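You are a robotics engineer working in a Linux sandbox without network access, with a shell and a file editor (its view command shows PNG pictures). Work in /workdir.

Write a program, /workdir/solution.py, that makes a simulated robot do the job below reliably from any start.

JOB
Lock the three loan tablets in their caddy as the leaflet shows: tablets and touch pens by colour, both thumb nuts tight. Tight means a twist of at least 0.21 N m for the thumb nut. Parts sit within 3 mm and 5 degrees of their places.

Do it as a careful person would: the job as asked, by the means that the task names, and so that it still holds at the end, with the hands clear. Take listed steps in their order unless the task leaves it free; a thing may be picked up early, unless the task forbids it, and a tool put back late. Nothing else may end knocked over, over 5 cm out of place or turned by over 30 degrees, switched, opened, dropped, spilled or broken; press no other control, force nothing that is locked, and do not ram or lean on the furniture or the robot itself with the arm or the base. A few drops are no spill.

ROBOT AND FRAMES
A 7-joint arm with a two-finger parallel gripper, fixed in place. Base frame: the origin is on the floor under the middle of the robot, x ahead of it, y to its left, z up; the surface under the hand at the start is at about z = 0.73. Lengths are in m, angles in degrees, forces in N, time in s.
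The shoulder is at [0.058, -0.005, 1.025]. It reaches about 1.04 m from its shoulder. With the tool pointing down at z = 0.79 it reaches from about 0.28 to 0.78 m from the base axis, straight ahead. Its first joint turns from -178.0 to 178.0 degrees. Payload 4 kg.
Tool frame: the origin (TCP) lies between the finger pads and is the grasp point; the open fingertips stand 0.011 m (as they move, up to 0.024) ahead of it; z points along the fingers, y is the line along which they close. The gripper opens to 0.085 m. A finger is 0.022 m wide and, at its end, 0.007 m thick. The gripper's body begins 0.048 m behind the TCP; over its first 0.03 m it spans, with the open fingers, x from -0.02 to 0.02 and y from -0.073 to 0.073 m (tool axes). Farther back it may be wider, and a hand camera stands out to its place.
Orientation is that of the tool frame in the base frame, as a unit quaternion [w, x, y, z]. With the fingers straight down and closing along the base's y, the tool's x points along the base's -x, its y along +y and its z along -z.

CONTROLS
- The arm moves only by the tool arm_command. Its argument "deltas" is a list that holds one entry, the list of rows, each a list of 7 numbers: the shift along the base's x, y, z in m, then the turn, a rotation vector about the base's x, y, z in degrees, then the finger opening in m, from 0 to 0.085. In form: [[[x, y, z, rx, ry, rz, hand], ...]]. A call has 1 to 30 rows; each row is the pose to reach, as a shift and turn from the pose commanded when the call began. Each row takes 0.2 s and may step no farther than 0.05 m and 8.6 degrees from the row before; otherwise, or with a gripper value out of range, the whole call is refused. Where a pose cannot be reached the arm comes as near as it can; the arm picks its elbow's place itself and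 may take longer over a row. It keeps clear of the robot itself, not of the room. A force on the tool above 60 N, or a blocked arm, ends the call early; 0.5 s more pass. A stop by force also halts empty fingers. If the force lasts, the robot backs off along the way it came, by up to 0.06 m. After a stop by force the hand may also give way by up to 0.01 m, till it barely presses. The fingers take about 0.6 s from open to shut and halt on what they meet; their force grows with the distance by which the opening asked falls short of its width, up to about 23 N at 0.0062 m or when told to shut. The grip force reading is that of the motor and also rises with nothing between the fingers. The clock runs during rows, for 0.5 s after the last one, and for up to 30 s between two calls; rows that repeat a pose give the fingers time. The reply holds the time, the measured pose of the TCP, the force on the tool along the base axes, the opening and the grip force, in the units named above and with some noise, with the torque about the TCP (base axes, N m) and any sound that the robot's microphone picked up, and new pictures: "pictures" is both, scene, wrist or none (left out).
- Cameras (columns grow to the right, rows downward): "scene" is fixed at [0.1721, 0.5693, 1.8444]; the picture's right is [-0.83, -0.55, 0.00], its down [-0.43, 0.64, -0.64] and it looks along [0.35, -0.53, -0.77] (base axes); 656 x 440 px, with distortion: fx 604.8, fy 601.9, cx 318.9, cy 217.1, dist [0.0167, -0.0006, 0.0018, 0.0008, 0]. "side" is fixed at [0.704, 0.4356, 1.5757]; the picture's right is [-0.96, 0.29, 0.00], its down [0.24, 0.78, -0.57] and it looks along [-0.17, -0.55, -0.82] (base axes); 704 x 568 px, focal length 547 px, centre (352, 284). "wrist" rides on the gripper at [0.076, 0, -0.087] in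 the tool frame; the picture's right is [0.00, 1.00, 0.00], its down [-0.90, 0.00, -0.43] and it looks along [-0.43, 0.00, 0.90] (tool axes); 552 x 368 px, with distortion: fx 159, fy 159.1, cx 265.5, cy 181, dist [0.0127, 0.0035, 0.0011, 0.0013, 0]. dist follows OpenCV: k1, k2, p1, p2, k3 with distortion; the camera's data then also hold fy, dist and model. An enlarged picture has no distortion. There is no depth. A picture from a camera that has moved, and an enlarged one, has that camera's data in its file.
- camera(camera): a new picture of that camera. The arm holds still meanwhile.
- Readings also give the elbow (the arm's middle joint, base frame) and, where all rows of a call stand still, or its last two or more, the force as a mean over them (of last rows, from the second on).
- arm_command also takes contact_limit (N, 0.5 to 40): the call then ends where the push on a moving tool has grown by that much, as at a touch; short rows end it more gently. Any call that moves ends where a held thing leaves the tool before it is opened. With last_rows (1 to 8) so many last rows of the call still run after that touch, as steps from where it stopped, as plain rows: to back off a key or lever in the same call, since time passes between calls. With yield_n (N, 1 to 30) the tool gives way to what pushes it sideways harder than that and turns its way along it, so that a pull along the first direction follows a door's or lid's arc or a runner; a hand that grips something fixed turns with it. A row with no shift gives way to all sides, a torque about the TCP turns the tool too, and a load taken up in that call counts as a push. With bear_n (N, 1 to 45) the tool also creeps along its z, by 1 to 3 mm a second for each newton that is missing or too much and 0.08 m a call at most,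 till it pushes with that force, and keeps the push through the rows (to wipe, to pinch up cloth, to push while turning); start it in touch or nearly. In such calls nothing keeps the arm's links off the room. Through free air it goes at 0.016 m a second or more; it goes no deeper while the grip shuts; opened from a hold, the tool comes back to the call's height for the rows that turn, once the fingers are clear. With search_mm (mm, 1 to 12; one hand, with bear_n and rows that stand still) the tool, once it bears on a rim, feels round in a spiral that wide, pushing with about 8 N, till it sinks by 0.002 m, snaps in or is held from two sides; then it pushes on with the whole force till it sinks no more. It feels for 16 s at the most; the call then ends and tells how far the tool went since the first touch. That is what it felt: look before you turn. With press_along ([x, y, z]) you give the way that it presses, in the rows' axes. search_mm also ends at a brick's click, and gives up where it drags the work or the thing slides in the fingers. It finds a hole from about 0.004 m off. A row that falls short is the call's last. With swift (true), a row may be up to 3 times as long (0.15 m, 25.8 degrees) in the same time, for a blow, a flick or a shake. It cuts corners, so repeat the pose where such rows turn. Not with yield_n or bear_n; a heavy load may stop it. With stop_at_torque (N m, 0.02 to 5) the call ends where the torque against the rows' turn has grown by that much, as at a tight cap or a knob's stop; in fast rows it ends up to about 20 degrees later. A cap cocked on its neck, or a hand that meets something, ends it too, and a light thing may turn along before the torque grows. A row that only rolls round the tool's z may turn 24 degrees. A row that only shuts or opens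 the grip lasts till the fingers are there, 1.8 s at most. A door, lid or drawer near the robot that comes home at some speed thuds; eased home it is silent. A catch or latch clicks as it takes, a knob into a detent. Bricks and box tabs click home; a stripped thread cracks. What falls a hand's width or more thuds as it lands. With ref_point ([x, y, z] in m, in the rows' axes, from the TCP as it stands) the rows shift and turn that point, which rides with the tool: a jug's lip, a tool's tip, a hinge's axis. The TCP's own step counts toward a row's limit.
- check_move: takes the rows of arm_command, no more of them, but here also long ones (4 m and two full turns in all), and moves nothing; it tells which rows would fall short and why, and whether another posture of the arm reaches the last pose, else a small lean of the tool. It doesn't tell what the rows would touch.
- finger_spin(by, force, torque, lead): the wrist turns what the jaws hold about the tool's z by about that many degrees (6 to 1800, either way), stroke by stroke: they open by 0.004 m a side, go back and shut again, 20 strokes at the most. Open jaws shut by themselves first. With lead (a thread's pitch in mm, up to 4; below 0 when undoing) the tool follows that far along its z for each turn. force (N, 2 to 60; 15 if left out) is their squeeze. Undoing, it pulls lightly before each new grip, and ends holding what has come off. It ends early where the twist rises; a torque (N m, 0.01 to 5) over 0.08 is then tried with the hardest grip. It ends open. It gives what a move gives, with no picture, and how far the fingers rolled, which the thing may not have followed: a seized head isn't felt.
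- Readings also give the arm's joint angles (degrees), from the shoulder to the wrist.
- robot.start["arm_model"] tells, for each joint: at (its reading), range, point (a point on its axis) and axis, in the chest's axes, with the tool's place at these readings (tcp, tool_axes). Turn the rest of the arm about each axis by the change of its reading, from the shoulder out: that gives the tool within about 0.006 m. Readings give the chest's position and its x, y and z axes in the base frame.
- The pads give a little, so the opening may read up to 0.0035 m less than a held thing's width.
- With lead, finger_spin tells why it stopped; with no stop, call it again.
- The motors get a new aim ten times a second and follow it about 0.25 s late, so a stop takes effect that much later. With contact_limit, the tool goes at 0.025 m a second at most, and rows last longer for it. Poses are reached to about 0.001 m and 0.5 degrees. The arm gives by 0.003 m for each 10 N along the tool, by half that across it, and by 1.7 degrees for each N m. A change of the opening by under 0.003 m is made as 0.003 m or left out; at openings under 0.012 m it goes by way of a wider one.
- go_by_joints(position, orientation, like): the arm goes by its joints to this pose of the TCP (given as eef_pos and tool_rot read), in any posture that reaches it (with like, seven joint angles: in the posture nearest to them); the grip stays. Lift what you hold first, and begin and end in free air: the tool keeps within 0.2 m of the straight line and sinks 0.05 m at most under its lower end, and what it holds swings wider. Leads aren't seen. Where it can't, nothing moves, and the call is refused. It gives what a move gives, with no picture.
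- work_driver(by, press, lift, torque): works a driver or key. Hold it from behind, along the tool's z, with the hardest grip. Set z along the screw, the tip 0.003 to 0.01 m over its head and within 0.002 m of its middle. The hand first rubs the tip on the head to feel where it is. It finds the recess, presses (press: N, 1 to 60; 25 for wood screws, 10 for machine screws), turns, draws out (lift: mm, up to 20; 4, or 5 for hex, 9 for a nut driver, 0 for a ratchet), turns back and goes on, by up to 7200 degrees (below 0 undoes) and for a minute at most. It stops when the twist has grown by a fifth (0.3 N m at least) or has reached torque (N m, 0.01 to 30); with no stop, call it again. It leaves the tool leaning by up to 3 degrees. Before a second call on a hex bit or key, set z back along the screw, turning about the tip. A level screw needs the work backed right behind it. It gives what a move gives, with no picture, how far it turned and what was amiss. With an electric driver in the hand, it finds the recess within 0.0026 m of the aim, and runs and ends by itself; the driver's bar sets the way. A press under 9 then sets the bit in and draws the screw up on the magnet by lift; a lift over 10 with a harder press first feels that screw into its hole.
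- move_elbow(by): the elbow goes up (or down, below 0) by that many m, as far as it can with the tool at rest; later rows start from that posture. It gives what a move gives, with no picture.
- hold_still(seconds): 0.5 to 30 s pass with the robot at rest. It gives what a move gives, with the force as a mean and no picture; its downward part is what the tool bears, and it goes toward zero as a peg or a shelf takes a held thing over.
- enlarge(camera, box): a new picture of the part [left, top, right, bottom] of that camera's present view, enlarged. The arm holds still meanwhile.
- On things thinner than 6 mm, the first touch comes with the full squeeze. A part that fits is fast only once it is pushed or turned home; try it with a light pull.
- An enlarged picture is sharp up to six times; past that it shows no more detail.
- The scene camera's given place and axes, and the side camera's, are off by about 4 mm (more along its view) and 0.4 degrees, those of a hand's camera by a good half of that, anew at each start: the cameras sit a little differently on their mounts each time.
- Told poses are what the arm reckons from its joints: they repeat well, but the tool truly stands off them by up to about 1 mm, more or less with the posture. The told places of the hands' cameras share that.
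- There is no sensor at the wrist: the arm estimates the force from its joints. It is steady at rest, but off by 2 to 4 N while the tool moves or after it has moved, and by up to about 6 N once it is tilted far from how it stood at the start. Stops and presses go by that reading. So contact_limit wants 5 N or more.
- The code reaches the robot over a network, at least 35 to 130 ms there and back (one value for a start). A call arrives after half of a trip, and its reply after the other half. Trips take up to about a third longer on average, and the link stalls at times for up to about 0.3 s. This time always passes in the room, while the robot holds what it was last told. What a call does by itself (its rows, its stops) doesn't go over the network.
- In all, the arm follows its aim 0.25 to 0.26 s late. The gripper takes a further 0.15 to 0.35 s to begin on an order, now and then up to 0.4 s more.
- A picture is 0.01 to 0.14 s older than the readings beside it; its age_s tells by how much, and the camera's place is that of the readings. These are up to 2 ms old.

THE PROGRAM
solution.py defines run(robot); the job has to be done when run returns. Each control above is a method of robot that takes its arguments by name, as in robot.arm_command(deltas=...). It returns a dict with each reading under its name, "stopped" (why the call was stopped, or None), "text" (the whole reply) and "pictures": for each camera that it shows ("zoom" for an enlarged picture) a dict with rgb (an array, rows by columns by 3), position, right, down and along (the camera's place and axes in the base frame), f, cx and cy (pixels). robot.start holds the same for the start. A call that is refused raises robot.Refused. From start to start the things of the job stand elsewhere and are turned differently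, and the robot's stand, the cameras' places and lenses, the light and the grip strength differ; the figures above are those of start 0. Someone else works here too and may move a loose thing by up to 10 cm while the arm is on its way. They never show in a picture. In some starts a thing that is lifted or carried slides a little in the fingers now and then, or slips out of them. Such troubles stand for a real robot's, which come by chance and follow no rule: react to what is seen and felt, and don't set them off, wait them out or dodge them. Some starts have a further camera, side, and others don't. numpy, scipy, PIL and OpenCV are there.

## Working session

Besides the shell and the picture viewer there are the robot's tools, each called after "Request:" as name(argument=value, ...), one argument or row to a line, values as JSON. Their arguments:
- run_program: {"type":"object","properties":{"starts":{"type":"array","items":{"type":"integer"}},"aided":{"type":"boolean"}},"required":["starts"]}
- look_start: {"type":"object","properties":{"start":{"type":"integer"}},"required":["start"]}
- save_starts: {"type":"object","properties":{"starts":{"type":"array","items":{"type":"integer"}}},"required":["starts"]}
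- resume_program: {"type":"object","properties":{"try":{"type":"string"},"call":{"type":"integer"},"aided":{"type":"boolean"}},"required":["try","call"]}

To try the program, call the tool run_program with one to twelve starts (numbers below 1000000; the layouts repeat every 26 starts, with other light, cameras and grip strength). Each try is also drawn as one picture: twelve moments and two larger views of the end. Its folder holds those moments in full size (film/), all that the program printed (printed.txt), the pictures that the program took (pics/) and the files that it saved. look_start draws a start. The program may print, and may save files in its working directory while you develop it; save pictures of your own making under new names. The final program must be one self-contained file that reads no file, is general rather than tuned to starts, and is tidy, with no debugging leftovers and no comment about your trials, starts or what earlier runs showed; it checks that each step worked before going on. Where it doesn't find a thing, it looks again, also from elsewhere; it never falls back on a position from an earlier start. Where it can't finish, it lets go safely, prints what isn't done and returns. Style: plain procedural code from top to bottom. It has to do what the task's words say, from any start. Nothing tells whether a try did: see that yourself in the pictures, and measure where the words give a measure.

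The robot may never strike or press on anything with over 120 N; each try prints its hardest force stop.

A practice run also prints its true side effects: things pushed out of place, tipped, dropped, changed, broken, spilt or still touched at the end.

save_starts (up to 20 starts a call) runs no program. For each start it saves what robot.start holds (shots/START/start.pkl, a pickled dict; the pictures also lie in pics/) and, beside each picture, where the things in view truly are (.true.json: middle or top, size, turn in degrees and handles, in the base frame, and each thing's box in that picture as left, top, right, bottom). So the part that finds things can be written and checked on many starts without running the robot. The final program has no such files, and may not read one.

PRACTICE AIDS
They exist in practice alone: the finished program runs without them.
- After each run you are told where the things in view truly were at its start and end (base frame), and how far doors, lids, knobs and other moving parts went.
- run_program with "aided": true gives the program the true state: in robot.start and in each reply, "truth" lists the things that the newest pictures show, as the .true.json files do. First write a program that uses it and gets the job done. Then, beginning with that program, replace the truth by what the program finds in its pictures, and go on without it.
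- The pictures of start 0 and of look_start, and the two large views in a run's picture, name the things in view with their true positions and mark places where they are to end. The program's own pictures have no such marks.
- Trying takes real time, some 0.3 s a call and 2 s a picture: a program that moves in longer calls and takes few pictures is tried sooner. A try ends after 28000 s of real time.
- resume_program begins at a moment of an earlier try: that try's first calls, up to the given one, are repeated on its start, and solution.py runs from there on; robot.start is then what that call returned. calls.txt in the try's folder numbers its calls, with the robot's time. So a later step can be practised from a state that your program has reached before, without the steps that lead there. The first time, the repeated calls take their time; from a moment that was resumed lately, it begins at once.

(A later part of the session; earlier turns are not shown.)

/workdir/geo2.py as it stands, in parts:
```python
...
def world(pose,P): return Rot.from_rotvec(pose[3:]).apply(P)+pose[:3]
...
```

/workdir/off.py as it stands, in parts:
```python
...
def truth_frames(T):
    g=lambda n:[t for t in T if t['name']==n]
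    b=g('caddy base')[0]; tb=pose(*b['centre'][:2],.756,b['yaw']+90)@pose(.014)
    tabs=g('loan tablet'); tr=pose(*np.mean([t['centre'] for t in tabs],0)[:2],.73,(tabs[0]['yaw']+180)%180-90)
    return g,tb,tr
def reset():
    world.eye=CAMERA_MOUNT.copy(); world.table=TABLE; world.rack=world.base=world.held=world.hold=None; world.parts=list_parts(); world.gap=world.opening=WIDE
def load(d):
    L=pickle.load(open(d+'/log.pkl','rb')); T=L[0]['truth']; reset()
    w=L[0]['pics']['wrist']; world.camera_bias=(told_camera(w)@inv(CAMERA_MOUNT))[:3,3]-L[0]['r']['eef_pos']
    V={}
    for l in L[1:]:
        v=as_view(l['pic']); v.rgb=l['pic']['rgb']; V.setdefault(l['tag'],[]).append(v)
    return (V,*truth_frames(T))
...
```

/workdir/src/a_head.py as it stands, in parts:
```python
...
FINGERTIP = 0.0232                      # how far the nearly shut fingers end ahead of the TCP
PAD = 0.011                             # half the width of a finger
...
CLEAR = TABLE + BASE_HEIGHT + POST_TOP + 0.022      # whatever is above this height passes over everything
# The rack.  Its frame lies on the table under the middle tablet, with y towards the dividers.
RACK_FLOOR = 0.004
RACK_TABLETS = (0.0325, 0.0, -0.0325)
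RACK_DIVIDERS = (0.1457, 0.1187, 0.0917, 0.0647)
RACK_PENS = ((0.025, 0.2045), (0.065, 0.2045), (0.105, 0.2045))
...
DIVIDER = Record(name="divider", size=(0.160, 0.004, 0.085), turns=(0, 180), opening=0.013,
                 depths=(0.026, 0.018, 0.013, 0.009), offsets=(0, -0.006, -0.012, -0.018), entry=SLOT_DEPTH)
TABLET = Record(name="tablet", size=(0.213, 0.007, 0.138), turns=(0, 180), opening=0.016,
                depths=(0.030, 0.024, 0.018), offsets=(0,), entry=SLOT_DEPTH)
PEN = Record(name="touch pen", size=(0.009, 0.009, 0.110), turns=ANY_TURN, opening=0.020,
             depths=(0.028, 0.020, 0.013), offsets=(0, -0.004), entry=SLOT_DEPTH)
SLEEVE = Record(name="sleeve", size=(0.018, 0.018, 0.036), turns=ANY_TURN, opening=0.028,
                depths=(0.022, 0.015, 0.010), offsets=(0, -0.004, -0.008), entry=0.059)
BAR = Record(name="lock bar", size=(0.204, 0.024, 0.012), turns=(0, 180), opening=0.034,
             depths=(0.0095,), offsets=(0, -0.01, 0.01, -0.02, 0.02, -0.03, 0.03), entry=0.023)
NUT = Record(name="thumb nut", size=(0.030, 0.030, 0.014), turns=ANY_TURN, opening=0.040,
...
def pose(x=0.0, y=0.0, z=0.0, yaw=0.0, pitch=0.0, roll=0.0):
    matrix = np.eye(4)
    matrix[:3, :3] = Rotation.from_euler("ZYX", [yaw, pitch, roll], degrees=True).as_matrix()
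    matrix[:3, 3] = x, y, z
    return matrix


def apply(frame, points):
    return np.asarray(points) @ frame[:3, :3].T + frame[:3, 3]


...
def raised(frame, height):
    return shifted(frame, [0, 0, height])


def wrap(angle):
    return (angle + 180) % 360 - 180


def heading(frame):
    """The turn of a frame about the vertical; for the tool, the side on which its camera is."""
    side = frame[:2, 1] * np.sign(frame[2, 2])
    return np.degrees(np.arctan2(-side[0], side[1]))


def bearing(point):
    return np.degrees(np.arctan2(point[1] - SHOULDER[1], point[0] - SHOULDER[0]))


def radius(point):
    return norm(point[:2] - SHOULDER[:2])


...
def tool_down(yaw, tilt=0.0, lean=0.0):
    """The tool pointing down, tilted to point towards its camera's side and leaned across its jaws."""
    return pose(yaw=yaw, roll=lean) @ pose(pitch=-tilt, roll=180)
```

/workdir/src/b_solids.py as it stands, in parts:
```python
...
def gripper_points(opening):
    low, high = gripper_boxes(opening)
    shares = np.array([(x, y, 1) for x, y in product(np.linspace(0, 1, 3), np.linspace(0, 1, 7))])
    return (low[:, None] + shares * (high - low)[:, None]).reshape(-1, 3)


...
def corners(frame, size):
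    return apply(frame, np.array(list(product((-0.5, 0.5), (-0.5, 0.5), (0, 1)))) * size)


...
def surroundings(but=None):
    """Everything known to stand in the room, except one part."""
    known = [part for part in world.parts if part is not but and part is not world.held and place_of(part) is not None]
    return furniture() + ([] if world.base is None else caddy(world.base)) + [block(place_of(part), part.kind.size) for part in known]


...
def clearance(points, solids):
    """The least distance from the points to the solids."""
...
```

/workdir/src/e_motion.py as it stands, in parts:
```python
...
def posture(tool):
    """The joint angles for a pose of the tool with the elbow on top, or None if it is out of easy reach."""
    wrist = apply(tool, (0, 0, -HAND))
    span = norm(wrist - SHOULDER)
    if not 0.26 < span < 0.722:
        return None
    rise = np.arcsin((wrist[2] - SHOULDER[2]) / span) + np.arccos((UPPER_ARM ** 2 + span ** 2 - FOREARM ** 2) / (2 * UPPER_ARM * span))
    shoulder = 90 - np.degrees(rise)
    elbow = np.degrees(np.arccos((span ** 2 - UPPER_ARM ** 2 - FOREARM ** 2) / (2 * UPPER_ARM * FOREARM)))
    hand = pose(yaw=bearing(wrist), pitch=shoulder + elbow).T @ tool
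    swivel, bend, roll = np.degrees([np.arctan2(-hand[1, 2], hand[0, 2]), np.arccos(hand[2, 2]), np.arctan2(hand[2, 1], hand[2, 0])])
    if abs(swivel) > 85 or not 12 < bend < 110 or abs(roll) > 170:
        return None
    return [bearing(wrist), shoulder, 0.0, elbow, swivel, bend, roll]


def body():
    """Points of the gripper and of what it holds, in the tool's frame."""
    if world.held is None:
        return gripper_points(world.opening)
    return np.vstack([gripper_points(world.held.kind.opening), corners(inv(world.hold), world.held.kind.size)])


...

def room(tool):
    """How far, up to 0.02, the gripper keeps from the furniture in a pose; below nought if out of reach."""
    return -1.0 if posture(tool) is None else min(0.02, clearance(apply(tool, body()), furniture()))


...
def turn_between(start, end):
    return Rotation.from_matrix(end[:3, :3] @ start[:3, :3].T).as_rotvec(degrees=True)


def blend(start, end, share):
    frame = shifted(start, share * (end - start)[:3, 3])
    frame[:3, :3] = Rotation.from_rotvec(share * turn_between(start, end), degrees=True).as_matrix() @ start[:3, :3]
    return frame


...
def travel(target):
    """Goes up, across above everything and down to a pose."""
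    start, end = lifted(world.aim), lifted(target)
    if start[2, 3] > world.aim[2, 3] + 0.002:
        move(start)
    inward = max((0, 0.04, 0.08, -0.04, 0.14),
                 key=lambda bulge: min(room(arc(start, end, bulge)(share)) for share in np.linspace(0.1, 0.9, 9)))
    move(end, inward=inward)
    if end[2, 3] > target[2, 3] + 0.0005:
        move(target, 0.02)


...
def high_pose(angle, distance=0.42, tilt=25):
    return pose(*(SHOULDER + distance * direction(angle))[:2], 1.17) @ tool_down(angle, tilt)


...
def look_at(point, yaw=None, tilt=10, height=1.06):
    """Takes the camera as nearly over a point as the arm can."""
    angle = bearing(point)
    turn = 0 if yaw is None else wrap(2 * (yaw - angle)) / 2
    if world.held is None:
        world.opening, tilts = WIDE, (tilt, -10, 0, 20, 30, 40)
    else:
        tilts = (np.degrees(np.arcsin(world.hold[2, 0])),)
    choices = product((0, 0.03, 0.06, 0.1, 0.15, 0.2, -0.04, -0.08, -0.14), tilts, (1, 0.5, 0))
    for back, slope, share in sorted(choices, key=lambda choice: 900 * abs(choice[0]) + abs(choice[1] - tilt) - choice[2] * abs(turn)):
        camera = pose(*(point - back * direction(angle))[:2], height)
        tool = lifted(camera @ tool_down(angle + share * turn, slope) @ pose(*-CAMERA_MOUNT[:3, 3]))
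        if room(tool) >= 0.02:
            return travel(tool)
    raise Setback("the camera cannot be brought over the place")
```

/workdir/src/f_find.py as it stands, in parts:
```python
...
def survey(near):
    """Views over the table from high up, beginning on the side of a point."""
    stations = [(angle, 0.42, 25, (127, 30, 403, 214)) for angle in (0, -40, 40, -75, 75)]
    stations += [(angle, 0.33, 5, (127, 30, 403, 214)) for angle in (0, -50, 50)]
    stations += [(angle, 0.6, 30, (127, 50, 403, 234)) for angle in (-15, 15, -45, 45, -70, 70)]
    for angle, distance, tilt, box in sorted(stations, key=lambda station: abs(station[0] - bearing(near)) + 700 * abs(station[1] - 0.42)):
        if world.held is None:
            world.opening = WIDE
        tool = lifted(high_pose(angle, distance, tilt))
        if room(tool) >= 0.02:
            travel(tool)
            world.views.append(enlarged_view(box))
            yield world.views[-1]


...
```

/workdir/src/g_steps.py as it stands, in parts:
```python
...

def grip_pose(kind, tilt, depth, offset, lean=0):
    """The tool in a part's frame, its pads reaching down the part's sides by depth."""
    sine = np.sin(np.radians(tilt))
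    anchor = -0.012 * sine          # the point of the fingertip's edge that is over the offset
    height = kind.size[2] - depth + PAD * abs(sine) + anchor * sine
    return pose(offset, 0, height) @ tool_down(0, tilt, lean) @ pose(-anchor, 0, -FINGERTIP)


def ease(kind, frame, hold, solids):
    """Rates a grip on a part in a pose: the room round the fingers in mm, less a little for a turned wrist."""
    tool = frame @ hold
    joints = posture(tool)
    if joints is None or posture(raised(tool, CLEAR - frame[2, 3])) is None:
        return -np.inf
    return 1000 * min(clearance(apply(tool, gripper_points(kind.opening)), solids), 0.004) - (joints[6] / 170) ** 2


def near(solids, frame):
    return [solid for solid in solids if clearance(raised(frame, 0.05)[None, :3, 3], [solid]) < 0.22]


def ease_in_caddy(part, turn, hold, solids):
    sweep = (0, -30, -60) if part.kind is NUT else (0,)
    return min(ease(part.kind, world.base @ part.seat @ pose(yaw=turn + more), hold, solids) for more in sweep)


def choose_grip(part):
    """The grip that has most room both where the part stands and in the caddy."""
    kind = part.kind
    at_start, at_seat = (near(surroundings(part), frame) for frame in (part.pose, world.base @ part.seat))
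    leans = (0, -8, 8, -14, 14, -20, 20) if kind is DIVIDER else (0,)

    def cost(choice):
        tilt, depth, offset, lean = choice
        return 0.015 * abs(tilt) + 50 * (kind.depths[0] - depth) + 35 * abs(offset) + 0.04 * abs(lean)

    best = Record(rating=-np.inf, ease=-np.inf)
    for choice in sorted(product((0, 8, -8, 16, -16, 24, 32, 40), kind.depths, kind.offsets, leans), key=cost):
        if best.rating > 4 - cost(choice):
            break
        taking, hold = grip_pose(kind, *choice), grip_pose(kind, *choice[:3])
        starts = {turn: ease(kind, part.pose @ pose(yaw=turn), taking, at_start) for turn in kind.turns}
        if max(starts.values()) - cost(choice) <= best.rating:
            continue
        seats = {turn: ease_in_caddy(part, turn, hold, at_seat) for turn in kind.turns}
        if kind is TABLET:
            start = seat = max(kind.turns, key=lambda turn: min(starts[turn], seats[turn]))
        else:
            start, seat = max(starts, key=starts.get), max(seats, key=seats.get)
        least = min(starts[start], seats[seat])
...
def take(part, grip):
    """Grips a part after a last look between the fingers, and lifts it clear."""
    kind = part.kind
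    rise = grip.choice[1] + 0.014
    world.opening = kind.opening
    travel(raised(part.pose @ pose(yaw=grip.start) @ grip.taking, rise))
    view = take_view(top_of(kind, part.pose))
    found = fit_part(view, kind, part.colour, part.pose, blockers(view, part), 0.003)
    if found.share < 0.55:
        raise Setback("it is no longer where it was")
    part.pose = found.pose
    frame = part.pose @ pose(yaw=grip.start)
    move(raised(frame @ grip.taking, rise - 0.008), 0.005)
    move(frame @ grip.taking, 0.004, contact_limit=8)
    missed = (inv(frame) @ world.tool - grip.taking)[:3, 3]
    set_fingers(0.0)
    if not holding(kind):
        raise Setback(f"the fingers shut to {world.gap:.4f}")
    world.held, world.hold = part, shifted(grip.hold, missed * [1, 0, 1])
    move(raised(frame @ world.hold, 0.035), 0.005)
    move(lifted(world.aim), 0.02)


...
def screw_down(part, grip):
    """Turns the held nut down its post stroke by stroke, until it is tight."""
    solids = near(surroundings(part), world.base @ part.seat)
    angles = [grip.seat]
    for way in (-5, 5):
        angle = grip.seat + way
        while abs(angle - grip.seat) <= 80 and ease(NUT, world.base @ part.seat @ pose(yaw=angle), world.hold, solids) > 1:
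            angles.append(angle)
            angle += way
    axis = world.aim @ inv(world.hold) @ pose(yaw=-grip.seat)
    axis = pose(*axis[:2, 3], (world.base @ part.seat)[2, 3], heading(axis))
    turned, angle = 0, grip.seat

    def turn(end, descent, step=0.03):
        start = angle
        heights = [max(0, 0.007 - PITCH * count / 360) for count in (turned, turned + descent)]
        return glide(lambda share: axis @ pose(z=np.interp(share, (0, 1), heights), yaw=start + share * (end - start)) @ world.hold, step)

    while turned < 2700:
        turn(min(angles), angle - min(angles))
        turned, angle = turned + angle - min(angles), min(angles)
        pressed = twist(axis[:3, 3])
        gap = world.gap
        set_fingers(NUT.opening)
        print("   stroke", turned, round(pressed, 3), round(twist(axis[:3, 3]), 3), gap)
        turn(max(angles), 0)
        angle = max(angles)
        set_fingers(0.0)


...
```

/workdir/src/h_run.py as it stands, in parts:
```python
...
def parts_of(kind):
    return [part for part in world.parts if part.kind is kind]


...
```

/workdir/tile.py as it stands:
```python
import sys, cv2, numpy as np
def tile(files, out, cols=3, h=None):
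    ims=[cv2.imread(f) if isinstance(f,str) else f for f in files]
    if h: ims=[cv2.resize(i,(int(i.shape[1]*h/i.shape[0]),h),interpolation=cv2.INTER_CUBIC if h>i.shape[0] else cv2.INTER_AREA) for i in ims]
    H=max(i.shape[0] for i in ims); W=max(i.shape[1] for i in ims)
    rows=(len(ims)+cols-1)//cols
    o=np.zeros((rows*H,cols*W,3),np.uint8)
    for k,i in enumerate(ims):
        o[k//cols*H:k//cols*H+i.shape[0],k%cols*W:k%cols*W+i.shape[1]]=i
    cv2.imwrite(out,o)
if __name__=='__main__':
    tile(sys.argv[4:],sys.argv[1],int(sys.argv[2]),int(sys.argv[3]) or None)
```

```bash
cd /workdir && cat > tplan.py <<'E'
from off import *
import json
from multiprocessing import Pool
def layout(i):
    T={}
    for f in glob.glob(f'shots/{i}/pics/*.true.json'):
        for t in json.load(open(f))['things']: T[(t['name'],tuple(t['centre']))]=t
    T=list(T.values()); reset(); g,tb,tr=truth_frames(T)
    if len(g('loan tablet'))!=3: print(i,'tablets',len(g('loan tablet')))
    world.base,world.rack=tb,tr
    for p,r in zip(parts_of(DIVIDER),RACK_DIVIDERS): p.pose=tr@pose(0,r,RACK_FLOOR)
    for p in parts_of(TABLET): p.pose=tr@pose(0,dict(pink=.0325,yellow=0,teal=-.0325)[p.colour],RACK_FLOOR)
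    for p in parts_of(PEN): p.pose=tr@pose(*RACK_PENS[dict(yellow=0,pink=1,teal=2)[p.colour]],RACK_FLOOR)
    for k,n in ((SLEEVE,'spacer sleeve'),(BAR,'lock bar'),(NUT,'thumb nut')):
        for p,t in zip(parts_of(k),g(n)): p.pose=pose(*t['centre'][:2],.73,t['yaw'])
def one(i):
    layout(i); out='%2d '%i; t=time.time()
    for p in world.parts:
        if p.pose is None: out+=' ??'; continue
        try:
            gr=choose_grip(p); c=gr.choice
            out+=' %s%d,%d,%d%s:%.1f'%(p.kind.name[0] if p.kind not in (PEN,NUT) else p.kind.name[6].upper(),c[0],c[1]*1000,c[2]*1000,',L%d'%c[3] if c[3] else '',gr.ease)
        except Setback as e: out+=' FAIL('+p.kind.name+')'
        p.seated=True
    return out+' %.0fs'%(time.time()-t)
if __name__=='__main__':
    with Pool(4) as P:
        for o in P.map(one,[int(a) for a in sys.argv[1:]] or range(26)): print(o)
E
nproc; export OMP_NUM_THREADS=1 OPENBLAS_NUM_THREADS=1; time python3 tplan.py
```

```text
2
 0  d32,26,-18,L-8:2.9 d32,26,-18,L-14:2.9 d24,26,0,L-8:3.9 d8,18,0,L-20:4.0 t16,30,0:4.0 t8,30,0:4.0 t16,30,0:3.9 P8,28,0:4.0 P8,28,0:3.9 P0,28,-4:3.9 s16,10,0:4.0 s16,22,-4:4.0 l0,9,10:3.9 N8,11,0:3.9 N0,11,0:4.0 17s
 1  FAIL(divider) d24,26,-18,L-14:1.6 d24,26,-6,L-14:3.9 d24,9,0,L-20:3.9 t24,24,0:3.9 t32,24,0:3.8 FAIL(tablet) P8,28,0:4.0 P8,28,0:3.9 P8,28,-4:4.0 s24,22,-4:4.0 s8,22,0:3.8 l32,9,0:3.6 N32,11,0:3.3 N8,11,0:4.0 18s
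 2  d32,18,-18:2.8 FAIL(divider) d8,13,0:4.0 d8,18,0,L-20:3.9 t16,30,0:4.0 t0,30,0:4.0 t16,30,0:4.0 P16,28,0:4.0 P24,28,0:3.7 P16,28,0:3.9 s0,22,0:4.0 s0,22,0:4.0 l0,9,0:3.8 N-8,11,0:4.0 N0,11,0:4.0 16s
 3  FAIL(divider) FAIL(divider) d8,13,0:4.0 d8,18,0,L-20:3.9 t-8,30,0:3.2 t0,30,0:3.1 t-8,30,0:3.2 FAIL(touch pen) FAIL(touch pen) FAIL(touch pen) s0,22,0:4.0 s16,22,0:4.0 l0,9,0:3.7 N-8,11,0:4.0 N0,11,0:3.9 18s
 4  d32,26,-18,L-8:2.8 d24,18,-18:1.6 d8,13,0:4.0 d8,18,0,L-20:3.9 t16,30,0:4.0 t0,30,0:4.0 t16,30,0:4.0 P16,28,0:4.0 P24,28,0:3.7 P16,28,0:3.9 s0,22,0:4.0 s0,22,0:4.0 l16,9,0:3.7 N0,11,0:4.0 N0,11,0:4.0 15s
 5  d32,26,-18,L-8:3.0 d24,26,-18:1.7 d24,26,0,L-8:3.9 d8,18,0,L-20:3.9 t16,30,0:4.0 t8,30,0:4.0 t16,30,0:4.0 P24,28,0:3.8 P24,28,0:3.9 P16,28,0:4.0 s0,22,0:4.0 s0,22,0:4.0 l0,9,0:3.8 N0,11,0:4.0 N0,11,0:3.8 13s
 6  d32,13,-18:2.7 FAIL(divider) d-8,13,0:4.0 d8,18,0,L-20:3.9 t16,30,0:4.0 t0,30,0:4.0 t16,30,0:4.0 P16,28,0:4.0 P16,28,-4:4.0 P8,28,0:4.0 s24,22,0:4.0 s0,22,0:4.0 l0,9,0:3.8 N0,11,0:4.0 N0,11,0:4.0 15s
 7  d40,26,-18,L-14:3.7 d40,26,-18,L-14:3.5 d24,26,0,L-8:3.9 d8,26,-18,L-20:4.0 t16,30,0:4.0 t16,30,0:3.9 t24,30,0:3.9 P24,28,0:3.9 P32,28,0:3.7 P16,28,0:3.9 s16,22,-4:4.0 s0,22,0:4.0 l16,9,0:3.8 N24,11,0:3.5 N0,11,0:4.0 10s
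 8  d40,18,-18,L-8:3.5 d32,26,-18,L-8:2.8 d24,26,0,L-8:3.9 d8,18,0,L-20:4.0 t16,30,0:4.0 t8,30,0:4.0 t16,30,0:4.0 P16,28,0:4.0 P24,28,0:3.9 P8,28,-4:4.0 s0,22,0:4.0 s0,22,0:4.0 l0,9,0:3.8 N0,11,0:3.9 N0,11,0:3.9 14s
 9  d32,26,-18,L-8:2.9 d24,26,-18:1.7 d24,26,0,L-8:3.9 d8,18,0,L-20:3.9 t16,30,0:4.0 t0,30,0:4.0 t16,30,0:4.0 P24,28,0:3.8 P24,28,0:3.9 P16,28,0:4.0 s0,22,-4:3.5 s0,22,0:4.0 l0,9,0:3.8 N0,11,0:4.0 N0,11,0:4.0 13s
10  d24,26,-18:1.7 d24,26,-18:1.7 d24,26,0,L-8:3.9 d8,18,0,L-20:4.0 t16,30,0:4.0 t8,30,0:4.0 t16,30,0:4.0 P24,28,0:4.0 P32,28,0:3.6 P16,28,0:4.0 s8,22,0:4.0 s8,22,0:4.0 l0,9,0:3.7 N8,11,0:3.9 N8,11,0:3.7 12s
11  FAIL(divider) FAIL(divider) d8,13,0:4.0 d8,18,0,L-20:3.9 t16,30,0:4.0 t0,30,0:4.0 t16,30,0:4.0 P16,28,0:4.0 P24,28,0:3.6 P16,28,0:4.0 s0,22,0:4.0 s0,22,0:4.0 l0,9,0:3.8 N-8,11,0:4.0 N0,11,0:4.0 15s
12  d24,26,-18:1.4 FAIL(divider) d-8,13,0:4.0 d8,18,0,L-20:3.9 t16,30,0:4.0 t0,30,0:4.0 t16,30,0:4.0 P16,28,0:3.9 P16,28,-4:3.9 P8,28,0:4.0 s0,22,0:4.0 s16,22,0:4.0 l0,9,-10:3.8 N-8,11,0:4.0 N0,11,0:4.0 16s
13  d32,13,-18:3.0 d24,26,-18:1.7 d24,26,0,L-8:3.9 d8,26,-18,L-20:3.9 t16,30,0:4.0 t0,30,0:4.0 t16,30,0:4.0 P24,28,0:3.8 P32,28,-4:3.5 P24,28,0:3.9 s8,22,0:4.0 s0,22,0:4.0 l0,9,20:3.8 N0,11,0:4.0 N0,11,0:4.0 13s
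14  d32,26,-18,L-8:2.9 d32,26,-18,L-8:2.8 d8,13,0:4.0 d8,18,0,L-20:3.9 t16,30,0:4.0 t0,30,0:4.0 t16,30,0:3.9 P8,28,0:4.0 P16,28,0:3.9 P0,28,-4:4.0 s0,22,0:4.0 s16,22,0:4.0 l-8,9,0:3.9 N0,11,0:4.0 N0,11,0:4.0 18s
15  d24,26,-18,L-14:1.5 d24,26,-18,L-14:1.5 d16,26,-6,L-8:3.9 d8,18,0,L-20:3.9 t16,30,0:3.9 t16,30,0:3.9 t24,30,0:3.9 P8,28,0:4.0 P0,28,-4:3.9 P0,28,-4:3.9 s24,22,0:4.0 s0,22,0:4.0 l8,9,0:3.9 N16,11,0:3.7 N0,11,0:4.0 17s
16  d24,26,-18:1.5 FAIL(divider) d8,13,0:3.9 d8,26,-18,L-20:3.9 t16,30,0:3.9 t0,30,0:4.0 t16,30,0:3.9 P24,28,0:3.6 P32,28,-4:3.4 P16,28,0:3.9 s0,22,0:4.0 s8,15,0:4.0 l0,9,0:3.8 N0,11,0:4.0 N0,11,0:4.0 17s
17  d32,26,-18,L-8:3.0 d24,26,-18:1.7 d24,26,0,L-8:3.9 d8,18,0,L-20:3.9 t16,30,0:4.0 t8,30,0:4.0 t16,30,0:4.0 P24,28,0:3.8 P24,28,0:3.9 P16,28,0:4.0 s0,22,0:4.0 s0,22,0:4.0 l0,9,0:3.8 N0,11,0:3.9 N0,11,0:3.9 13s
18  d32,26,-18,L-8:3.0 d32,26,-18,L-8:2.9 d24,26,0,L-8:3.9 d8,18,0,L-20:4.0 t16,30,0:3.9 t16,30,0:3.9 t24,30,0:3.9 P16,28,0:4.0 P24,28,0:3.9 P8,28,0:3.9 s24,22,-4:4.0 s40,22,0:3.7 l8,9,0:3.9 N16,11,0:3.4 N0,11,0:4.0 14s
19  d32,26,-18,L-8:2.9 d24,26,-18:1.6 d24,26,0,L-8:3.9 d8,18,0,L-20:3.9 t16,30,0:4.0 t0,30,0:4.0 t16,30,0:4.0 P24,28,0:3.8 P24,28,0:3.8 P16,28,0:3.9 s0,22,0:4.0 s0,22,0:4.0 l0,9,0:3.8 N0,11,0:4.0 N0,11,0:4.0 14s
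20  d32,26,-18,L-8:2.8 d24,26,-18:1.6 d24,26,0,L-8:3.9 d8,18,0,L-20:3.9 t16,30,0:4.0 t0,30,0:4.0 t16,30,0:3.9 P24,28,0:3.7 P24,28,0:3.8 P16,28,0:3.9 s0,22,0:4.0 s24,22,-4:4.0 l0,9,0:3.8 N0,11,0:4.0 N0,11,0:4.0 15s
21  d32,18,-18:2.8 FAIL(divider) d-8,13,0:4.0 d8,18,0,L-20:3.9 t16,30,0:4.0 t0,30,0:4.0 t16,30,0:4.0 P16,28,0:4.0 P16,28,-4:4.0 P8,28,0:4.0 s0,22,0:4.0 s0,22,0:4.0 l0,9,0:3.8 N0,11,0:4.0 N0,11,0:4.0 14s
22  d24,26,-18,L-14:1.5 d24,26,-18,L-14:1.5 d24,26,0,L-14:3.9 d16,18,-6,L-20:3.9 t16,30,0:3.9 t24,24,0:3.9 t32,30,0:3.5 P8,28,0:4.0 P0,28,-4:3.9 P8,28,0:3.9 s24,22,0:4.0 s8,22,0:4.0 FAIL(lock bar) N24,11,0:3.6 N0,11,0:4.0 16s
23  d32,9,-18:2.7 FAIL(divider) d-8,13,0:4.0 d8,18,0,L-20:3.9 t16,30,0:4.0 t0,30,0:4.0 t16,30,0:4.0 P16,28,0:4.0 P16,28,-4:4.0 P8,28,0:3.9 s0,22,0:4.0 s24,22,-8:4.0 l0,9,0:3.8 N-8,11,0:4.0 N0,11,0:4.0 9s
24  FAIL(divider) d24,18,-18:1.6 d8,13,0:4.0 d8,18,0,L-20:3.9 t16,30,0:4.0 t0,30,0:4.0 t16,30,0:4.0 P16,28,0:4.0 P24,28,0:3.7 P16,28,0:4.0 s0,22,0:4.0 s0,22,0:3.9 FAIL(lock bar) N0,11,0:4.0 N0,11,0:4.0 12s
25  d32,26,-18,L-8:2.9 d24,26,-18:1.6 d24,26,0,L-8:3.9 d8,18,0,L-20:4.0 t16,30,0:4.0 t0,30,0:4.0 t16,30,0:4.0 P16,28,0:4.0 P24,28,0:3.8 P8,28,-4:4.0 s0,22,0:4.0 s24,22,-8:4.0 l0,9,0:3.7 N0,11,0:4.0 N0,11,0:3.9 6s
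real	1m40.627s
user	3m12.626s
sys	0m0.349s
```

```bash
cd /workdir && python3 - <<'E'
s=open('src/e_motion.py').read()
s=s.replace('''    if abs(swivel) > 85 or not 12 < bend < 110 or abs(roll) > 170:
        return None
''','''    if abs(swivel) > 90:
        swivel, bend, roll = wrap(swivel + 180), -bend, wrap(roll + 180)
    if not -50 < bend < 110 or abs(roll) > 170:
        return None
''').replace("0.26 < span < 0.722","0.26 < span < 0.725")
open('src/e_motion.py','w').write(s)
s=open('src/g_steps.py').read()
s=s.replace("- (joints[6] / 170) ** 2","- (joints[6] / 170) ** 2 - max(0, 20 - joints[5]) / 50")
open('src/g_steps.py','w').write(s)
E
cat > t11.py <<'E'
from tplan import *
layout(3)
for p in world.parts[:7]: p.seated=True
p=world.parts[7]; print(p.pose[:3,3], world.rack[:3,3], heading(world.rack))
h=grip_pose(PEN,0,.028,0)
print([round(ease(PEN,p.pose@pose(yaw=t),h,surroundings(p)),1) for t in ANY_TURN]); print([round(ease_in_caddy(p,t,h,surroundings(p)),1) for t in ANY_TURN])
for L in (24,22):
  layout(L)
  for p in world.parts[:12]: p.seated=True
  p=world.parts[12]; print(dif(p.pose,world.rack),radius(world.base[:3,3]),heading(world.base)-bearing(world.base[:3,3]))
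  for tilt in (0,16,32,40,48):
   for off in (0,-.02,-.03,-.04,-.05,.04):
    h=grip_pose(BAR,tilt,.0095,off); print(tilt,off,[round(ease(BAR,p.pose@pose(yaw=t),h,surroundings(p)),1) for t in (0,180)],[round(ease_in_caddy(p,t,h,surroundings(p)),1) for t in (0,180)],end=' | ')
   print()
E
python3 t11.py 2>&1 | sed 's/np.float64//g'
```

```text
[0.67 0.42 0.73] [0.6  0.22 0.73] -0.0
[-inf, -inf, -inf, -inf, -inf, -inf, -inf, -inf, -inf, -inf, -inf, -inf, -inf, -inf, -inf, -inf, -inf, -inf, -inf, -inf, -inf, -inf, -inf, -inf]
[-inf, -inf, -inf, -inf, -inf, -inf, -inf, -inf, -inf, -inf, -inf, -inf, -inf, -inf, -inf, -inf, -inf, -inf, -inf, -inf, -inf, -inf, -inf, -inf]
[142.   -47.33   0.    95.  ] 0.5549077676228397 -4.447536345793521
0 0 [-inf, -inf] [(3.7), (3.7)] | 0 -0.02 [-inf, -inf] [(3.7), (3.7)] | 0 -0.03 [-inf, -inf] [(3.7), (3.7)] | 0 -0.04 [-inf, -inf] [(3.7), (3.7)] | 0 -0.05 [-inf, -inf] [(3.7), (3.7)] | 0 0.04 [-inf, -inf] [(3.8), (3.7)] | 
16 0 [-inf, -inf] [(3.6), (3.6)] | 16 -0.02 [-inf, -inf] [(3.6), (3.6)] | 16 -0.03 [-inf, -inf] [(3.6), (3.6)] | 16 -0.04 [-inf, -inf] [(3.6), (3.6)] | 16 -0.05 [-inf, -inf] [(3.6), (3.6)] | 16 0.04 [-inf, -inf] [(3.7), (3.6)] | 
32 0 [-inf, -inf] [(3.5), (3.5)] | 32 -0.02 [-inf, -inf] [(3.5), (3.5)] | 32 -0.03 [-inf, -inf] [(3.5), (3.5)] | 32 -0.04 [-inf, -inf] [(3.5), (3.5)] | 32 -0.05 [-inf, -inf] [(3.5), (3.5)] | 32 0.04 [(-0.4), -inf] [(3.5), (3.5)] | 
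40 0 [(-0.4), -inf] [(3.5), (3.5)] | 40 -0.02 [-inf, -inf] [(3.5), (3.4)] | 40 -0.03 [-inf, -inf] [(3.5), (3.4)] | 40 -0.04 [-inf, -inf] [(3.5), (3.4)] | 40 -0.05 [-inf, -inf] [(3.5), (3.4)] | 40 0.04 [(-0.4), -inf] [(3.5), (3.5)] | 
48 0 [(-0.4), -inf] [(3.4), (3.4)] | 48 -0.02 [-inf, -inf] [(3.4), (3.4)] | 48 -0.03 [-inf, -inf] [(3.4), (3.4)] | 48 -0.04 [-inf, -inf] [(3.4), (3.4)] | 48 -0.05 [-inf, -inf] [(3.4), (3.4)] | 48 0.04 [(-0.4), -inf] [(3.4), (3.4)] | 
[  38.   -164.33    0.   -180.  ] 0.7326951670617251 38.94361736639432
0 0 [(-0.7), (0.1)] [-inf, -inf] | 0 -0.02 [-inf, (-0.0)] [-inf, -inf] | 0 -0.03 [-inf, (-0.0)] [-inf, -inf] | 0 -0.04 [-inf, (-0.0)] [-inf, -inf] | 0 -0.05 [-inf, (-0.0)] [-inf, -inf] | 0 0.04 [(-0.8), -inf] [-inf, -inf] | 
16 0 [-inf, (-0.1)] [-inf, (3.9)] | 16 -0.02 [-inf, (-0.1)] [-inf, (3.9)] | 16 -0.03 [-inf, (-0.1)] [-inf, (3.9)] | 16 -0.04 [-inf, (-0.1)] [-inf, (3.9)] | 16 -0.05 [-inf, (-0.1)] [-inf, (3.9)] | 16 0.04 [-inf, (3.8)] [-inf, -inf] | 
32 0 [-inf, (-0.3)] [-inf, (3.8)] | 32 -0.02 [-inf, (-0.3)] [-inf, (3.8)] | 32 -0.03 [-inf, (-0.4)] [-inf, (3.8)] | 32 -0.04 [-inf, (2.0)] [-inf, (3.8)] | 32 -0.05 [-inf, (3.1)] [-inf, (3.8)] | 32 0.04 [-inf, (0.1)] [-inf, (3.8)] | 
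40 0 [-inf, (-0.5)] [-inf, (3.7)] | 40 -0.02 [-inf, (-1.0)] [-inf, (3.7)] | 40 -0.03 [-inf, (-0.3)] [-inf, (3.7)] | 40 -0.04 [-inf, (1.4)] [-inf, (3.7)] | 40 -0.05 [-inf, (1.4)] [-inf, (3.7)] | 40 0.04 [-inf, (-0.5)] [-inf, (3.8)] | 
48 0 [-inf, (-1.1)] [-inf, (3.6)] | 48 -0.02 [-inf, (-1.1)] [-inf, (3.6)] | 48 -0.03 [-inf, (-1.2)] [-inf, (3.6)] | 48 -0.04 [-inf, (-1.2)] [-inf, (3.6)] | 48 -0.05 [-inf, (-1.2)] [-inf, (3.6)] | 48 0.04 [-inf, (-1.1)] [-inf, (3.7)] | 
```

```bash
cd /workdir && python3 - <<'E'
s=open('src/e_motion.py').read()
a=s.index("def body():"); b=s.index("def room(tool):")
s=s[:a]+'''def body(kind=None, hold=None):
    """Points of the gripper and of a part in it, by default the one that it holds, in the tool's frame."""
    if kind is None and world.held is None:
        return gripper_points(world.opening)
    if kind is None:
        kind, hold = world.held.kind, world.hold
    return np.vstack([gripper_points(kind.opening), corners(inv(hold), kind.size)])


def lifted(tool, points):
    """The pose raised until the points pass over everything, leaned towards the robot if its reach asks for it."""
    placed_points = apply(tool, points)
    foot = placed_points[placed_points[:, 2] < placed_points[:, 2].min() + 0.001].mean(0)
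    pivot = pose(*foot, bearing(foot))
    for lean in range(0, 31, 3):
        leaned = pivot @ pose(pitch=-lean) @ inv(pivot) @ tool
        leaned = raised(leaned, max(0, CLEAR - apply(leaned, points)[:, 2].min()))
        if posture(leaned) is not None:
            return leaned
    return raised(tool, max(0, CLEAR - foot[2]))


'''+s[b:]
s=s.replace("start, end = lifted(world.aim), lifted(target)","start, end = lifted(world.aim, body()), lifted(target, body())")
s=s.replace('''        tool = lifted(camera @ tool_down(angle + share * turn, slope) @ pose(*-CAMERA_MOUNT[:3, 3]))
''','''        tool = camera @ tool_down(angle + share * turn, slope) @ pose(*-CAMERA_MOUNT[:3, 3])
        tool = raised(tool, max(0, CLEAR - apply(tool, body())[:, 2].min()))
''')
open('src/e_motion.py','w').write(s)
s=open('src/f_find.py').read()
s=s.replace("lifted(high_pose(angle, distance, tilt))","lifted(high_pose(angle, distance, tilt), body())")
open('src/f_find.py','w').write(s)
s=open('src/g_steps.py').read()
s=s.replace("lifted(world.aim)","lifted(world.aim, body())")
a=s.index("def grip_pose("); b=s.index("def near(")
s=s[:a]+'''def grip_poses(kind, tilt, depth, offset, lean):
    """The tool in a part's frame as it takes the part, and once the part has lined up with the pads."""
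    sine = np.sin(np.radians(tilt))
    anchor = -0.012 * sine          # the point of the fingertip's edge that is over the offset
    height = kind.size[2] - depth + PAD * abs(sine) + anchor * sine + kind.opening / 2 * abs(np.sin(np.radians(lean)))
    return [pose(offset, 0, height) @ tool_down(0, tilt, roll) @ pose(-anchor, 0, -FINGERTIP) for roll in (lean, 0)]


def ease(kind, frame, hold, rise, solids):
    """Rates a grip on a part that is to rise straight up from a pose.

    The rating is the room round the gripper in mm, up to 4, less a little for an awkward arm."""
    low, high = frame @ hold, raised(frame @ hold, rise)
    joints = posture(low)
    if joints is None or posture(high) is None:
        return -np.inf
    top = lifted(high, body(kind, hold))
    lean = norm(turn_between(high, top))
    if posture(top) is None:
        return -np.inf
    tools = [low] + [blend(high, top, share) for share in (0.15, 0.3, 0.5) if lean > 1]
    room_left = clearance(np.vstack([apply(tool, gripper_points(kind.opening)) for tool in tools]), solids)
    return 1000 * min(room_left, 0.004) - (joints[6] / 170) ** 2 - max(0, 20 - joints[5]) / 50 - lean / 30


'''+s[b:]
s=s.replace("pose(yaw=turn + more), hold, solids)","pose(yaw=turn + more), hold, part.kind.entry + 0.012, solids)")
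s=s.replace("    leans = (0, -8, 8, -14, 14, -20, 20) if kind is DIVIDER else (0,)\n","")
s=s.replace("kind.offsets, leans)","kind.offsets, kind.leans)")
s=s.replace("taking, hold = grip_pose(kind, *choice), grip_pose(kind, *choice[:3])","taking, hold = grip_poses(kind, *choice)")
s=s.replace("pose(yaw=turn), taking, at_start)","pose(yaw=turn), taking, DRAW_OUT, at_start)")
s=s.replace("world.hold, 0.035)","world.hold, DRAW_OUT)")
s=s.replace("pose(yaw=angle), world.hold, solids)","pose(yaw=angle), world.hold, 0.007, solids)")
s=s.replace("0.04 * abs(lean)","0.08 * abs(lean)")
open('src/g_steps.py','w').write(s)
s=open('src/a_head.py').read()
s=s.replace("RACK_FLOOR = 0.004\n","RACK_FLOOR = 0.004\nDRAW_OUT = 0.035                        # a part that has risen this far is out of its slot\n")
s=s.replace("-0.012, -0.018), entry","-0.012, -0.018), leans=(0, -7, 7, -14, 14, -18, 18), entry")
s=s.replace("offsets=(0,), entry","offsets=(0,), leans=(0,), entry").replace("-0.004), entry","-0.004), leans=(0,), entry").replace("-0.008), entry","-0.008), leans=(0,), entry")
s=s.replace("0.03), entry=0.023","0.03), leans=(0, -4, 4, -8, 8), entry=0.023")
open('src/a_head.py','w').write(s)
E
export OMP_NUM_THREADS=1 OPENBLAS_NUM_THREADS=1; time python3 tplan.py
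```

```text
 0  d40,18,-18:3.1 d40,18,-18:3.0 d8,13,0:4.0 d8,18,0,L-18:4.0 t16,30,0:4.0 t8,30,0:4.0 t16,30,0:3.9 P8,28,0:4.0 P8,28,0:3.9 P0,28,-4:3.9 s16,10,0:4.0 s16,22,-4:4.0 l-8,9,0:3.8 N8,11,0:3.9 N0,11,0:4.0 48s
 1  d32,18,-18:3.0 d32,18,-18:3.0 d24,26,0,L-7:3.8 d16,13,-6,L-18:3.8 t16,30,0:3.7 t16,30,0:3.6 t24,30,0:3.7 P8,28,0:4.0 P8,28,0:3.9 P8,28,-4:4.0 s24,22,0:4.0 s8,22,0:3.7 l32,9,0:3.6 N32,11,0:3.3 N8,11,0:4.0 38s
 2  d40,18,-18:3.1 d40,18,-18:3.1 d8,13,0:4.0 d8,18,0,L-18:3.9 t16,30,0:4.0 t0,30,0:4.0 t16,30,0:4.0 P16,28,0:3.9 P16,28,0:3.8 P8,28,0:3.9 s0,22,0:4.0 s0,22,0:4.0 l0,9,0:3.8 N-8,11,0:4.0 N0,11,0:4.0 40s
 3  d40,18,-18:3.1 d40,18,-18:3.1 d8,13,0:4.0 d8,18,0,L-18:3.9 t-8,30,0:3.2 t0,30,0:3.1 t-8,30,0:3.2 P8,13,0:2.1 FAIL(touch pen) P0,28,-4:3.0 s0,22,0:4.0 s16,22,0:4.0 l0,9,0:3.7 N-8,11,0:4.0 N0,11,0:3.9 54s
 4  d40,18,-18:3.1 d40,18,-18:3.2 d8,13,0:4.0 d8,18,0,L-18:3.9 t16,30,0:4.0 t0,30,0:4.0 t16,30,0:4.0 P16,28,0:4.0 P16,28,0:3.8 P8,28,0:3.9 s0,22,0:4.0 s0,22,0:4.0 l16,9,0:3.7 N0,11,0:4.0 N0,11,0:4.0 41s
 5  d40,18,-18:3.2 d40,26,-18,L-7:3.3 d8,13,0:4.0 d8,18,0,L-18:4.0 t16,30,0:4.0 t0,30,0:3.9 t16,30,0:4.0 P16,28,0:3.9 P16,28,0:3.8 P8,28,0:3.9 s0,22,0:4.0 s0,22,0:4.0 l0,9,0:3.8 N0,11,0:4.0 N0,11,0:3.8 29s
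 6  d40,18,-18:3.0 d40,18,-18:3.0 d-8,13,0:4.0 d8,18,0,L-18:3.9 t16,30,0:4.0 t0,30,0:4.0 t16,30,0:4.0 P8,28,0:3.9 P16,28,0:3.9 P8,28,0:4.0 s24,22,0:4.0 s0,22,0:4.0 l0,9,0:3.8 N0,11,0:4.0 N0,11,0:4.0 44s
 7  d40,18,-18:3.1 d40,18,-18:3.2 d8,13,0:3.8 d8,18,0,L-18:4.0 t16,30,0:4.0 t16,30,0:3.9 t16,30,0:3.8 P16,28,0:3.8 P24,28,0:3.9 P8,28,0:3.8 s16,22,-4:3.9 s0,22,0:4.0 l8,9,0:3.8 N16,11,0:3.8 N0,11,0:4.0 27s
 8  d40,26,-18,L-7:3.2 d40,18,-18:3.1 d8,13,0:4.0 d8,18,0,L-18:4.0 t16,30,0:4.0 t0,30,0:4.0 t16,30,0:4.0 P16,28,0:4.0 P16,28,0:3.9 P8,28,0:3.9 s0,22,0:4.0 s0,22,0:4.0 l0,9,0:3.8 N0,11,0:3.9 N0,11,0:3.9 35s
 9  d40,18,-18:3.2 d40,26,-18,L-7:3.2 d8,13,0:4.0 d8,18,0,L-18:4.0 t16,30,0:4.0 t0,30,0:4.0 t16,30,0:4.0 P16,28,0:3.9 P16,28,0:3.8 P8,28,0:3.9 s0,22,-4:3.5 s0,22,0:4.0 l0,9,0:3.8 N0,11,0:4.0 N0,11,0:4.0 30s
10  d40,18,-18:3.1 d40,18,-18:3.2 d8,13,0:4.0 d8,18,0,L-18:4.0 t16,30,0:4.0 t8,30,0:4.0 t16,30,0:4.0 P16,28,0:3.8 P24,28,0:3.9 P16,28,0:4.0 s8,22,0:4.0 s0,22,0:3.9 l0,9,0:3.7 N8,11,0:3.8 N0,11,0:3.8 27s
11  d40,18,-18:3.0 d40,18,-18:3.0 d8,13,0:4.0 d8,18,0,L-18:3.9 t16,30,0:4.0 t0,30,0:4.0 t16,30,0:4.0 P8,28,0:3.8 P16,28,0:3.8 P8,28,0:3.9 s0,22,0:3.9 s0,22,0:4.0 l0,9,0:3.8 N-8,11,0:4.0 N0,11,0:4.0 30s
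12  d40,18,-18:3.0 d40,18,-18:2.9 d-8,13,0:4.0 d8,18,0,L-18:3.9 t16,30,0:4.0 t0,30,0:4.0 t16,30,0:4.0 P8,28,0:3.9 P16,28,0:3.8 P8,28,0:4.0 s0,22,0:4.0 s16,22,0:4.0 l0,9,-10:3.8 N-8,11,0:4.0 N0,11,0:4.0 37s
13  d40,18,-18:3.2 d40,18,-18:3.3 d8,13,0:4.0 d8,18,0,L-18:3.8 t16,30,0:4.0 t0,30,0:4.0 t16,30,0:4.0 P16,28,0:3.8 P24,28,0:3.8 P16,28,0:3.9 s0,22,0:3.9 s0,22,0:4.0 l0,9,0,L-4:3.8 N0,11,0:4.0 N0,11,0:4.0 27s
14  d40,18,-18:3.0 d40,18,-18:3.1 d8,13,0:4.0 d8,18,0,L-18:3.9 t16,30,0:4.0 t0,30,0:4.0 t16,30,0:3.9 P8,28,0:4.0 P8,28,0:3.8 P0,28,-4:4.0 s0,22,0:4.0 s16,22,0:4.0 l-8,9,0:3.9 N0,11,0:4.0 N0,11,0:4.0 33s
15  d40,18,-18:3.1 d40,18,-18:3.1 d8,13,0:3.8 d8,18,0,L-18:3.9 t16,30,0:3.9 t8,30,0:3.8 t16,30,0:3.8 P8,28,0:4.0 P0,28,-4:3.9 P0,28,-4:3.9 s24,22,0:4.0 s0,22,0:4.0 l0,9,0:3.8 N16,11,0:3.6 N0,11,0:4.0 32s
16  d40,18,-18:3.1 d40,18,-18:3.0 d8,13,0:3.9 d8,18,0,L-18:3.9 t16,30,0:3.9 t0,30,0:4.0 t16,30,0:3.9 P16,28,0:3.9 P24,28,0:3.6 P8,28,0:3.8 s0,22,0:4.0 s8,15,0:4.0 l0,9,0:3.8 N0,11,0:4.0 N0,11,0:4.0 34s
17  d40,18,-18:3.2 d40,26,-18,L-7:3.3 d8,13,0:4.0 d8,18,0,L-18:4.0 t16,30,0:4.0 t0,30,0:3.9 t16,30,0:4.0 P16,28,0:3.9 P16,28,0:3.8 P8,28,0:3.9 s0,22,0:4.0 s0,22,0:4.0 l0,9,0:3.7 N0,11,0:3.9 N0,11,0:3.9 29s
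18  d40,18,-18:3.2 d40,18,-18:3.2 d8,13,0:3.9 d8,18,0,L-18:4.0 t16,30,0:3.9 t8,30,0:3.9 t16,30,0:3.8 P8,28,0:3.9 P16,28,0:3.9 P8,28,0:3.9 s24,22,-4:4.0 s32,22,-4:3.7 l8,9,0:3.9 N16,11,0:3.4 N0,11,0:4.0 32s
19  d40,18,-18:3.1 d40,18,-18:3.0 d8,13,0:4.0 d8,18,0,L-18:4.0 t16,30,0:4.0 t0,30,0:4.0 t16,30,0:4.0 P16,28,0:3.9 P16,28,0:3.8 P8,28,0:3.9 s0,22,0:4.0 s0,22,0:4.0 l0,9,0:3.8 N0,11,0:4.0 N0,11,0:4.0 32s
20  d40,18,-18:3.0 d40,18,-18:3.0 d8,13,0:4.0 d8,18,0,L-18:4.0 t16,30,0:4.0 t0,30,0:4.0 t16,30,0:3.9 P16,28,0:3.9 P16,28,0:3.8 P8,28,0:3.9 s0,22,0:4.0 s24,22,-4:4.0 l0,9,0:3.8 N0,11,0:3.9 N0,11,0:4.0 37s
21  d40,18,-18:3.0 d40,18,-18:3.0 d-8,13,0:4.0 d8,18,0,L-18:3.9 t16,30,0:4.0 t0,30,0:4.0 t16,30,0:4.0 P8,28,0:3.9 P16,28,0:3.9 P8,28,0:4.0 s0,22,0:4.0 s0,22,0:4.0 l0,9,0:3.8 N0,11,0:4.0 N0,11,0:4.0 29s
22  d32,18,-18:3.0 d40,18,-18:3.1 d24,26,0,L-7:3.8 d8,18,0,L-18:3.7 t16,30,0:3.9 t16,30,0:3.8 t24,30,0:3.8 P8,28,0:4.0 P0,28,-4:3.9 P8,28,0:3.9 s24,22,0:4.0 s0,22,0:3.9 l40,9,-30,L-8:3.1 N24,11,0:3.6 N0,11,0:4.0 38s
23  d40,18,-18:3.0 d40,18,-18:3.0 d-8,13,0:4.0 d8,18,0,L-18:3.9 t16,30,0:4.0 t0,30,0:4.0 t16,30,0:4.0 P8,28,0:3.9 P16,28,0:3.9 P8,28,0:3.9 s0,22,0:4.0 s24,22,0:3.9 l0,9,0:3.8 N-8,11,0:4.0 N0,11,0:4.0 23s
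24  d40,18,-18:3.1 d40,18,-18:3.1 d8,13,0:4.0 d8,18,0,L-18:3.9 t16,30,0:4.0 t0,30,0:4.0 t16,30,0:4.0 P16,28,0:3.9 P16,28,0:3.8 P8,28,0:3.9 s0,22,0:4.0 s0,22,0:3.9 FAIL(lock bar) N0,11,0:4.0 N0,11,0:4.0 26s
25  d40,18,-18:3.1 d40,18,-18:3.1 d8,13,0:4.0 d8,18,0,L-18:4.0 t16,30,0:4.0 t0,30,0:4.0 t16,30,0:4.0 P16,28,0:4.0 P16,28,0:3.9 P8,28,0:4.0 s0,22,0:4.0 s24,22,-8:4.0 l-8,9,0:3.8 N0,11,0:4.0 N0,11,0:3.9 14s
real	3m53.101s
user	6m4.140s
sys	0m0.761s
```

```bash
cd /workdir && cat > t11.py <<'E'
from tplan import *
for L in (24,):
  layout(L)
  for p in world.parts[:12]: p.seated=True
  p=world.parts[12]; print(dif(p.pose,world.rack),radius(p.pose[:3,3]),bearing(p.pose[:3,3]),heading(p.pose),dif(world.base,world.rack))
  for lean in (0,8,-8,12,-12):
   for tilt in (0,16,32):
    for off in (0,-.03,.03,-.05,.05):
      h,_=grip_poses(BAR,tilt,.0095,off,lean); print(lean,tilt,off,[round(ease(BAR,p.pose@pose(yaw=t),h,.035,surroundings(p)),1) for t in (0,180)],end=' | ')
    print()
E
python3 t11.py 2>&1 | sed 's/np.float64//g'; python3 -c "
import cv2
a=cv2.imread('/workdir/shots/24/pics/000_scene.png'); cv2.imwrite('/workdir/pics/t.png',cv2.resize(a,None,fx=2,fy=2,interpolation=cv2.INTER_CUBIC))"
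```

```text
[142.   -47.33   0.    95.  ] 0.7072432396283475 13.741514691425424 95.0 [   0.52 -316.96   26.    -15.  ]
0 0 0 [(-0.4), (-0.5)] | 0 0 -0.03 [(-0.3), (-0.6)] | 0 0 0.03 [(-0.4), (-0.4)] | 0 0 -0.05 [(-0.4), (-0.6)] | 0 0 0.05 [(-0.4), (-0.4)] | 
0 16 0 [(-0.4), -inf] | 0 16 -0.03 [(-0.4), -inf] | 0 16 0.03 [(-0.4), (-0.6)] | 0 16 -0.05 [(-0.4), -inf] | 0 16 0.05 [(-0.4), (-0.6)] | 
0 32 0 [(-0.5), -inf] | 0 32 -0.03 [(-0.5), -inf] | 0 32 0.03 [(-0.4), -inf] | 0 32 -0.05 [(-0.5), -inf] | 0 32 0.05 [(-0.4), -inf] | 
8 0 0 [-inf, (-0.3)] | 8 0 -0.03 [-inf, (-0.4)] | 8 0 0.03 [-inf, (-0.3)] | 8 0 -0.05 [-inf, (-0.4)] | 8 0 0.05 [-inf, (-0.3)] | 
8 16 0 [-inf, (-0.5)] | 8 16 -0.03 [-inf, (-0.6)] | 8 16 0.03 [-inf, (-0.4)] | 8 16 -0.05 [-inf, (-0.6)] | 8 16 0.05 [-inf, (-0.4)] | 
8 32 0 [-inf, (-0.7)] | 8 32 -0.03 [-inf, -inf] | 8 32 0.03 [-inf, (-0.6)] | 8 32 -0.05 [-inf, -inf] | 8 32 0.05 [-inf, (-0.5)] | 
-8 0 0 [(-0.2), -inf] | -8 0 -0.03 [(-0.2), -inf] | -8 0 0.03 [(-0.2), -inf] | -8 0 -0.05 [(-0.2), -inf] | -8 0 0.05 [(-0.2), -inf] | 
-8 16 0 [(-0.3), -inf] | -8 16 -0.03 [(-0.4), -inf] | -8 16 0.03 [(-0.3), -inf] | -8 16 -0.05 [(-0.4), -inf] | -8 16 0.05 [(-0.3), -inf] | 
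-8 32 0 [(-0.5), -inf] | -8 32 -0.03 [(-0.5), -inf] | -8 32 0.03 [(-0.5), -inf] | -8 32 -0.05 [(-0.5), -inf] | -8 32 0.05 [(-0.5), -inf] | 
12 0 0 [-inf, (-0.4)] | 12 0 -0.03 [-inf, (-0.4)] | 12 0 0.03 [-inf, (-0.3)] | 12 0 -0.05 [-inf, (-0.4)] | 12 0 0.05 [-inf, (-0.3)] | 
12 16 0 [-inf, (-0.5)] | 12 16 -0.03 [-inf, (-0.5)] | 12 16 0.03 [-inf, (-0.5)] | 12 16 -0.05 [-inf, (-0.5)] | 12 16 0.05 [-inf, (-0.5)] | 
12 32 0 [-inf, (-0.6)] | 12 32 -0.03 [-inf, (-0.7)] | 12 32 0.03 [-inf, (-0.6)] | 12 32 -0.05 [-inf, (-0.8)] | 12 32 0.05 [-inf, (-0.6)] | 
-12 0 0 [(-0.2), -inf] | -12 0 -0.03 [(-0.2), -inf] | -12 0 0.03 [(-0.2), -inf] | -12 0 -0.05 [(-0.2), -inf] | -12 0 0.05 [(-0.2), -inf] | 
-12 16 0 [(-0.4), -inf] | -12 16 -0.03 [(-0.4), -inf] | -12 16 0.03 [(-0.4), -inf] | -12 16 -0.05 [(-0.4), -inf] | -12 16 0.05 [(-0.3), -inf] | 
-12 32 0 [(-0.5), -inf] | -12 32 -0.03 [(-0.5), -inf] | -12 32 0.03 [(-0.5), -inf] | -12 32 -0.05 [(-0.5), -inf] | -12 32 0.05 [(-0.5), -inf] | 
```

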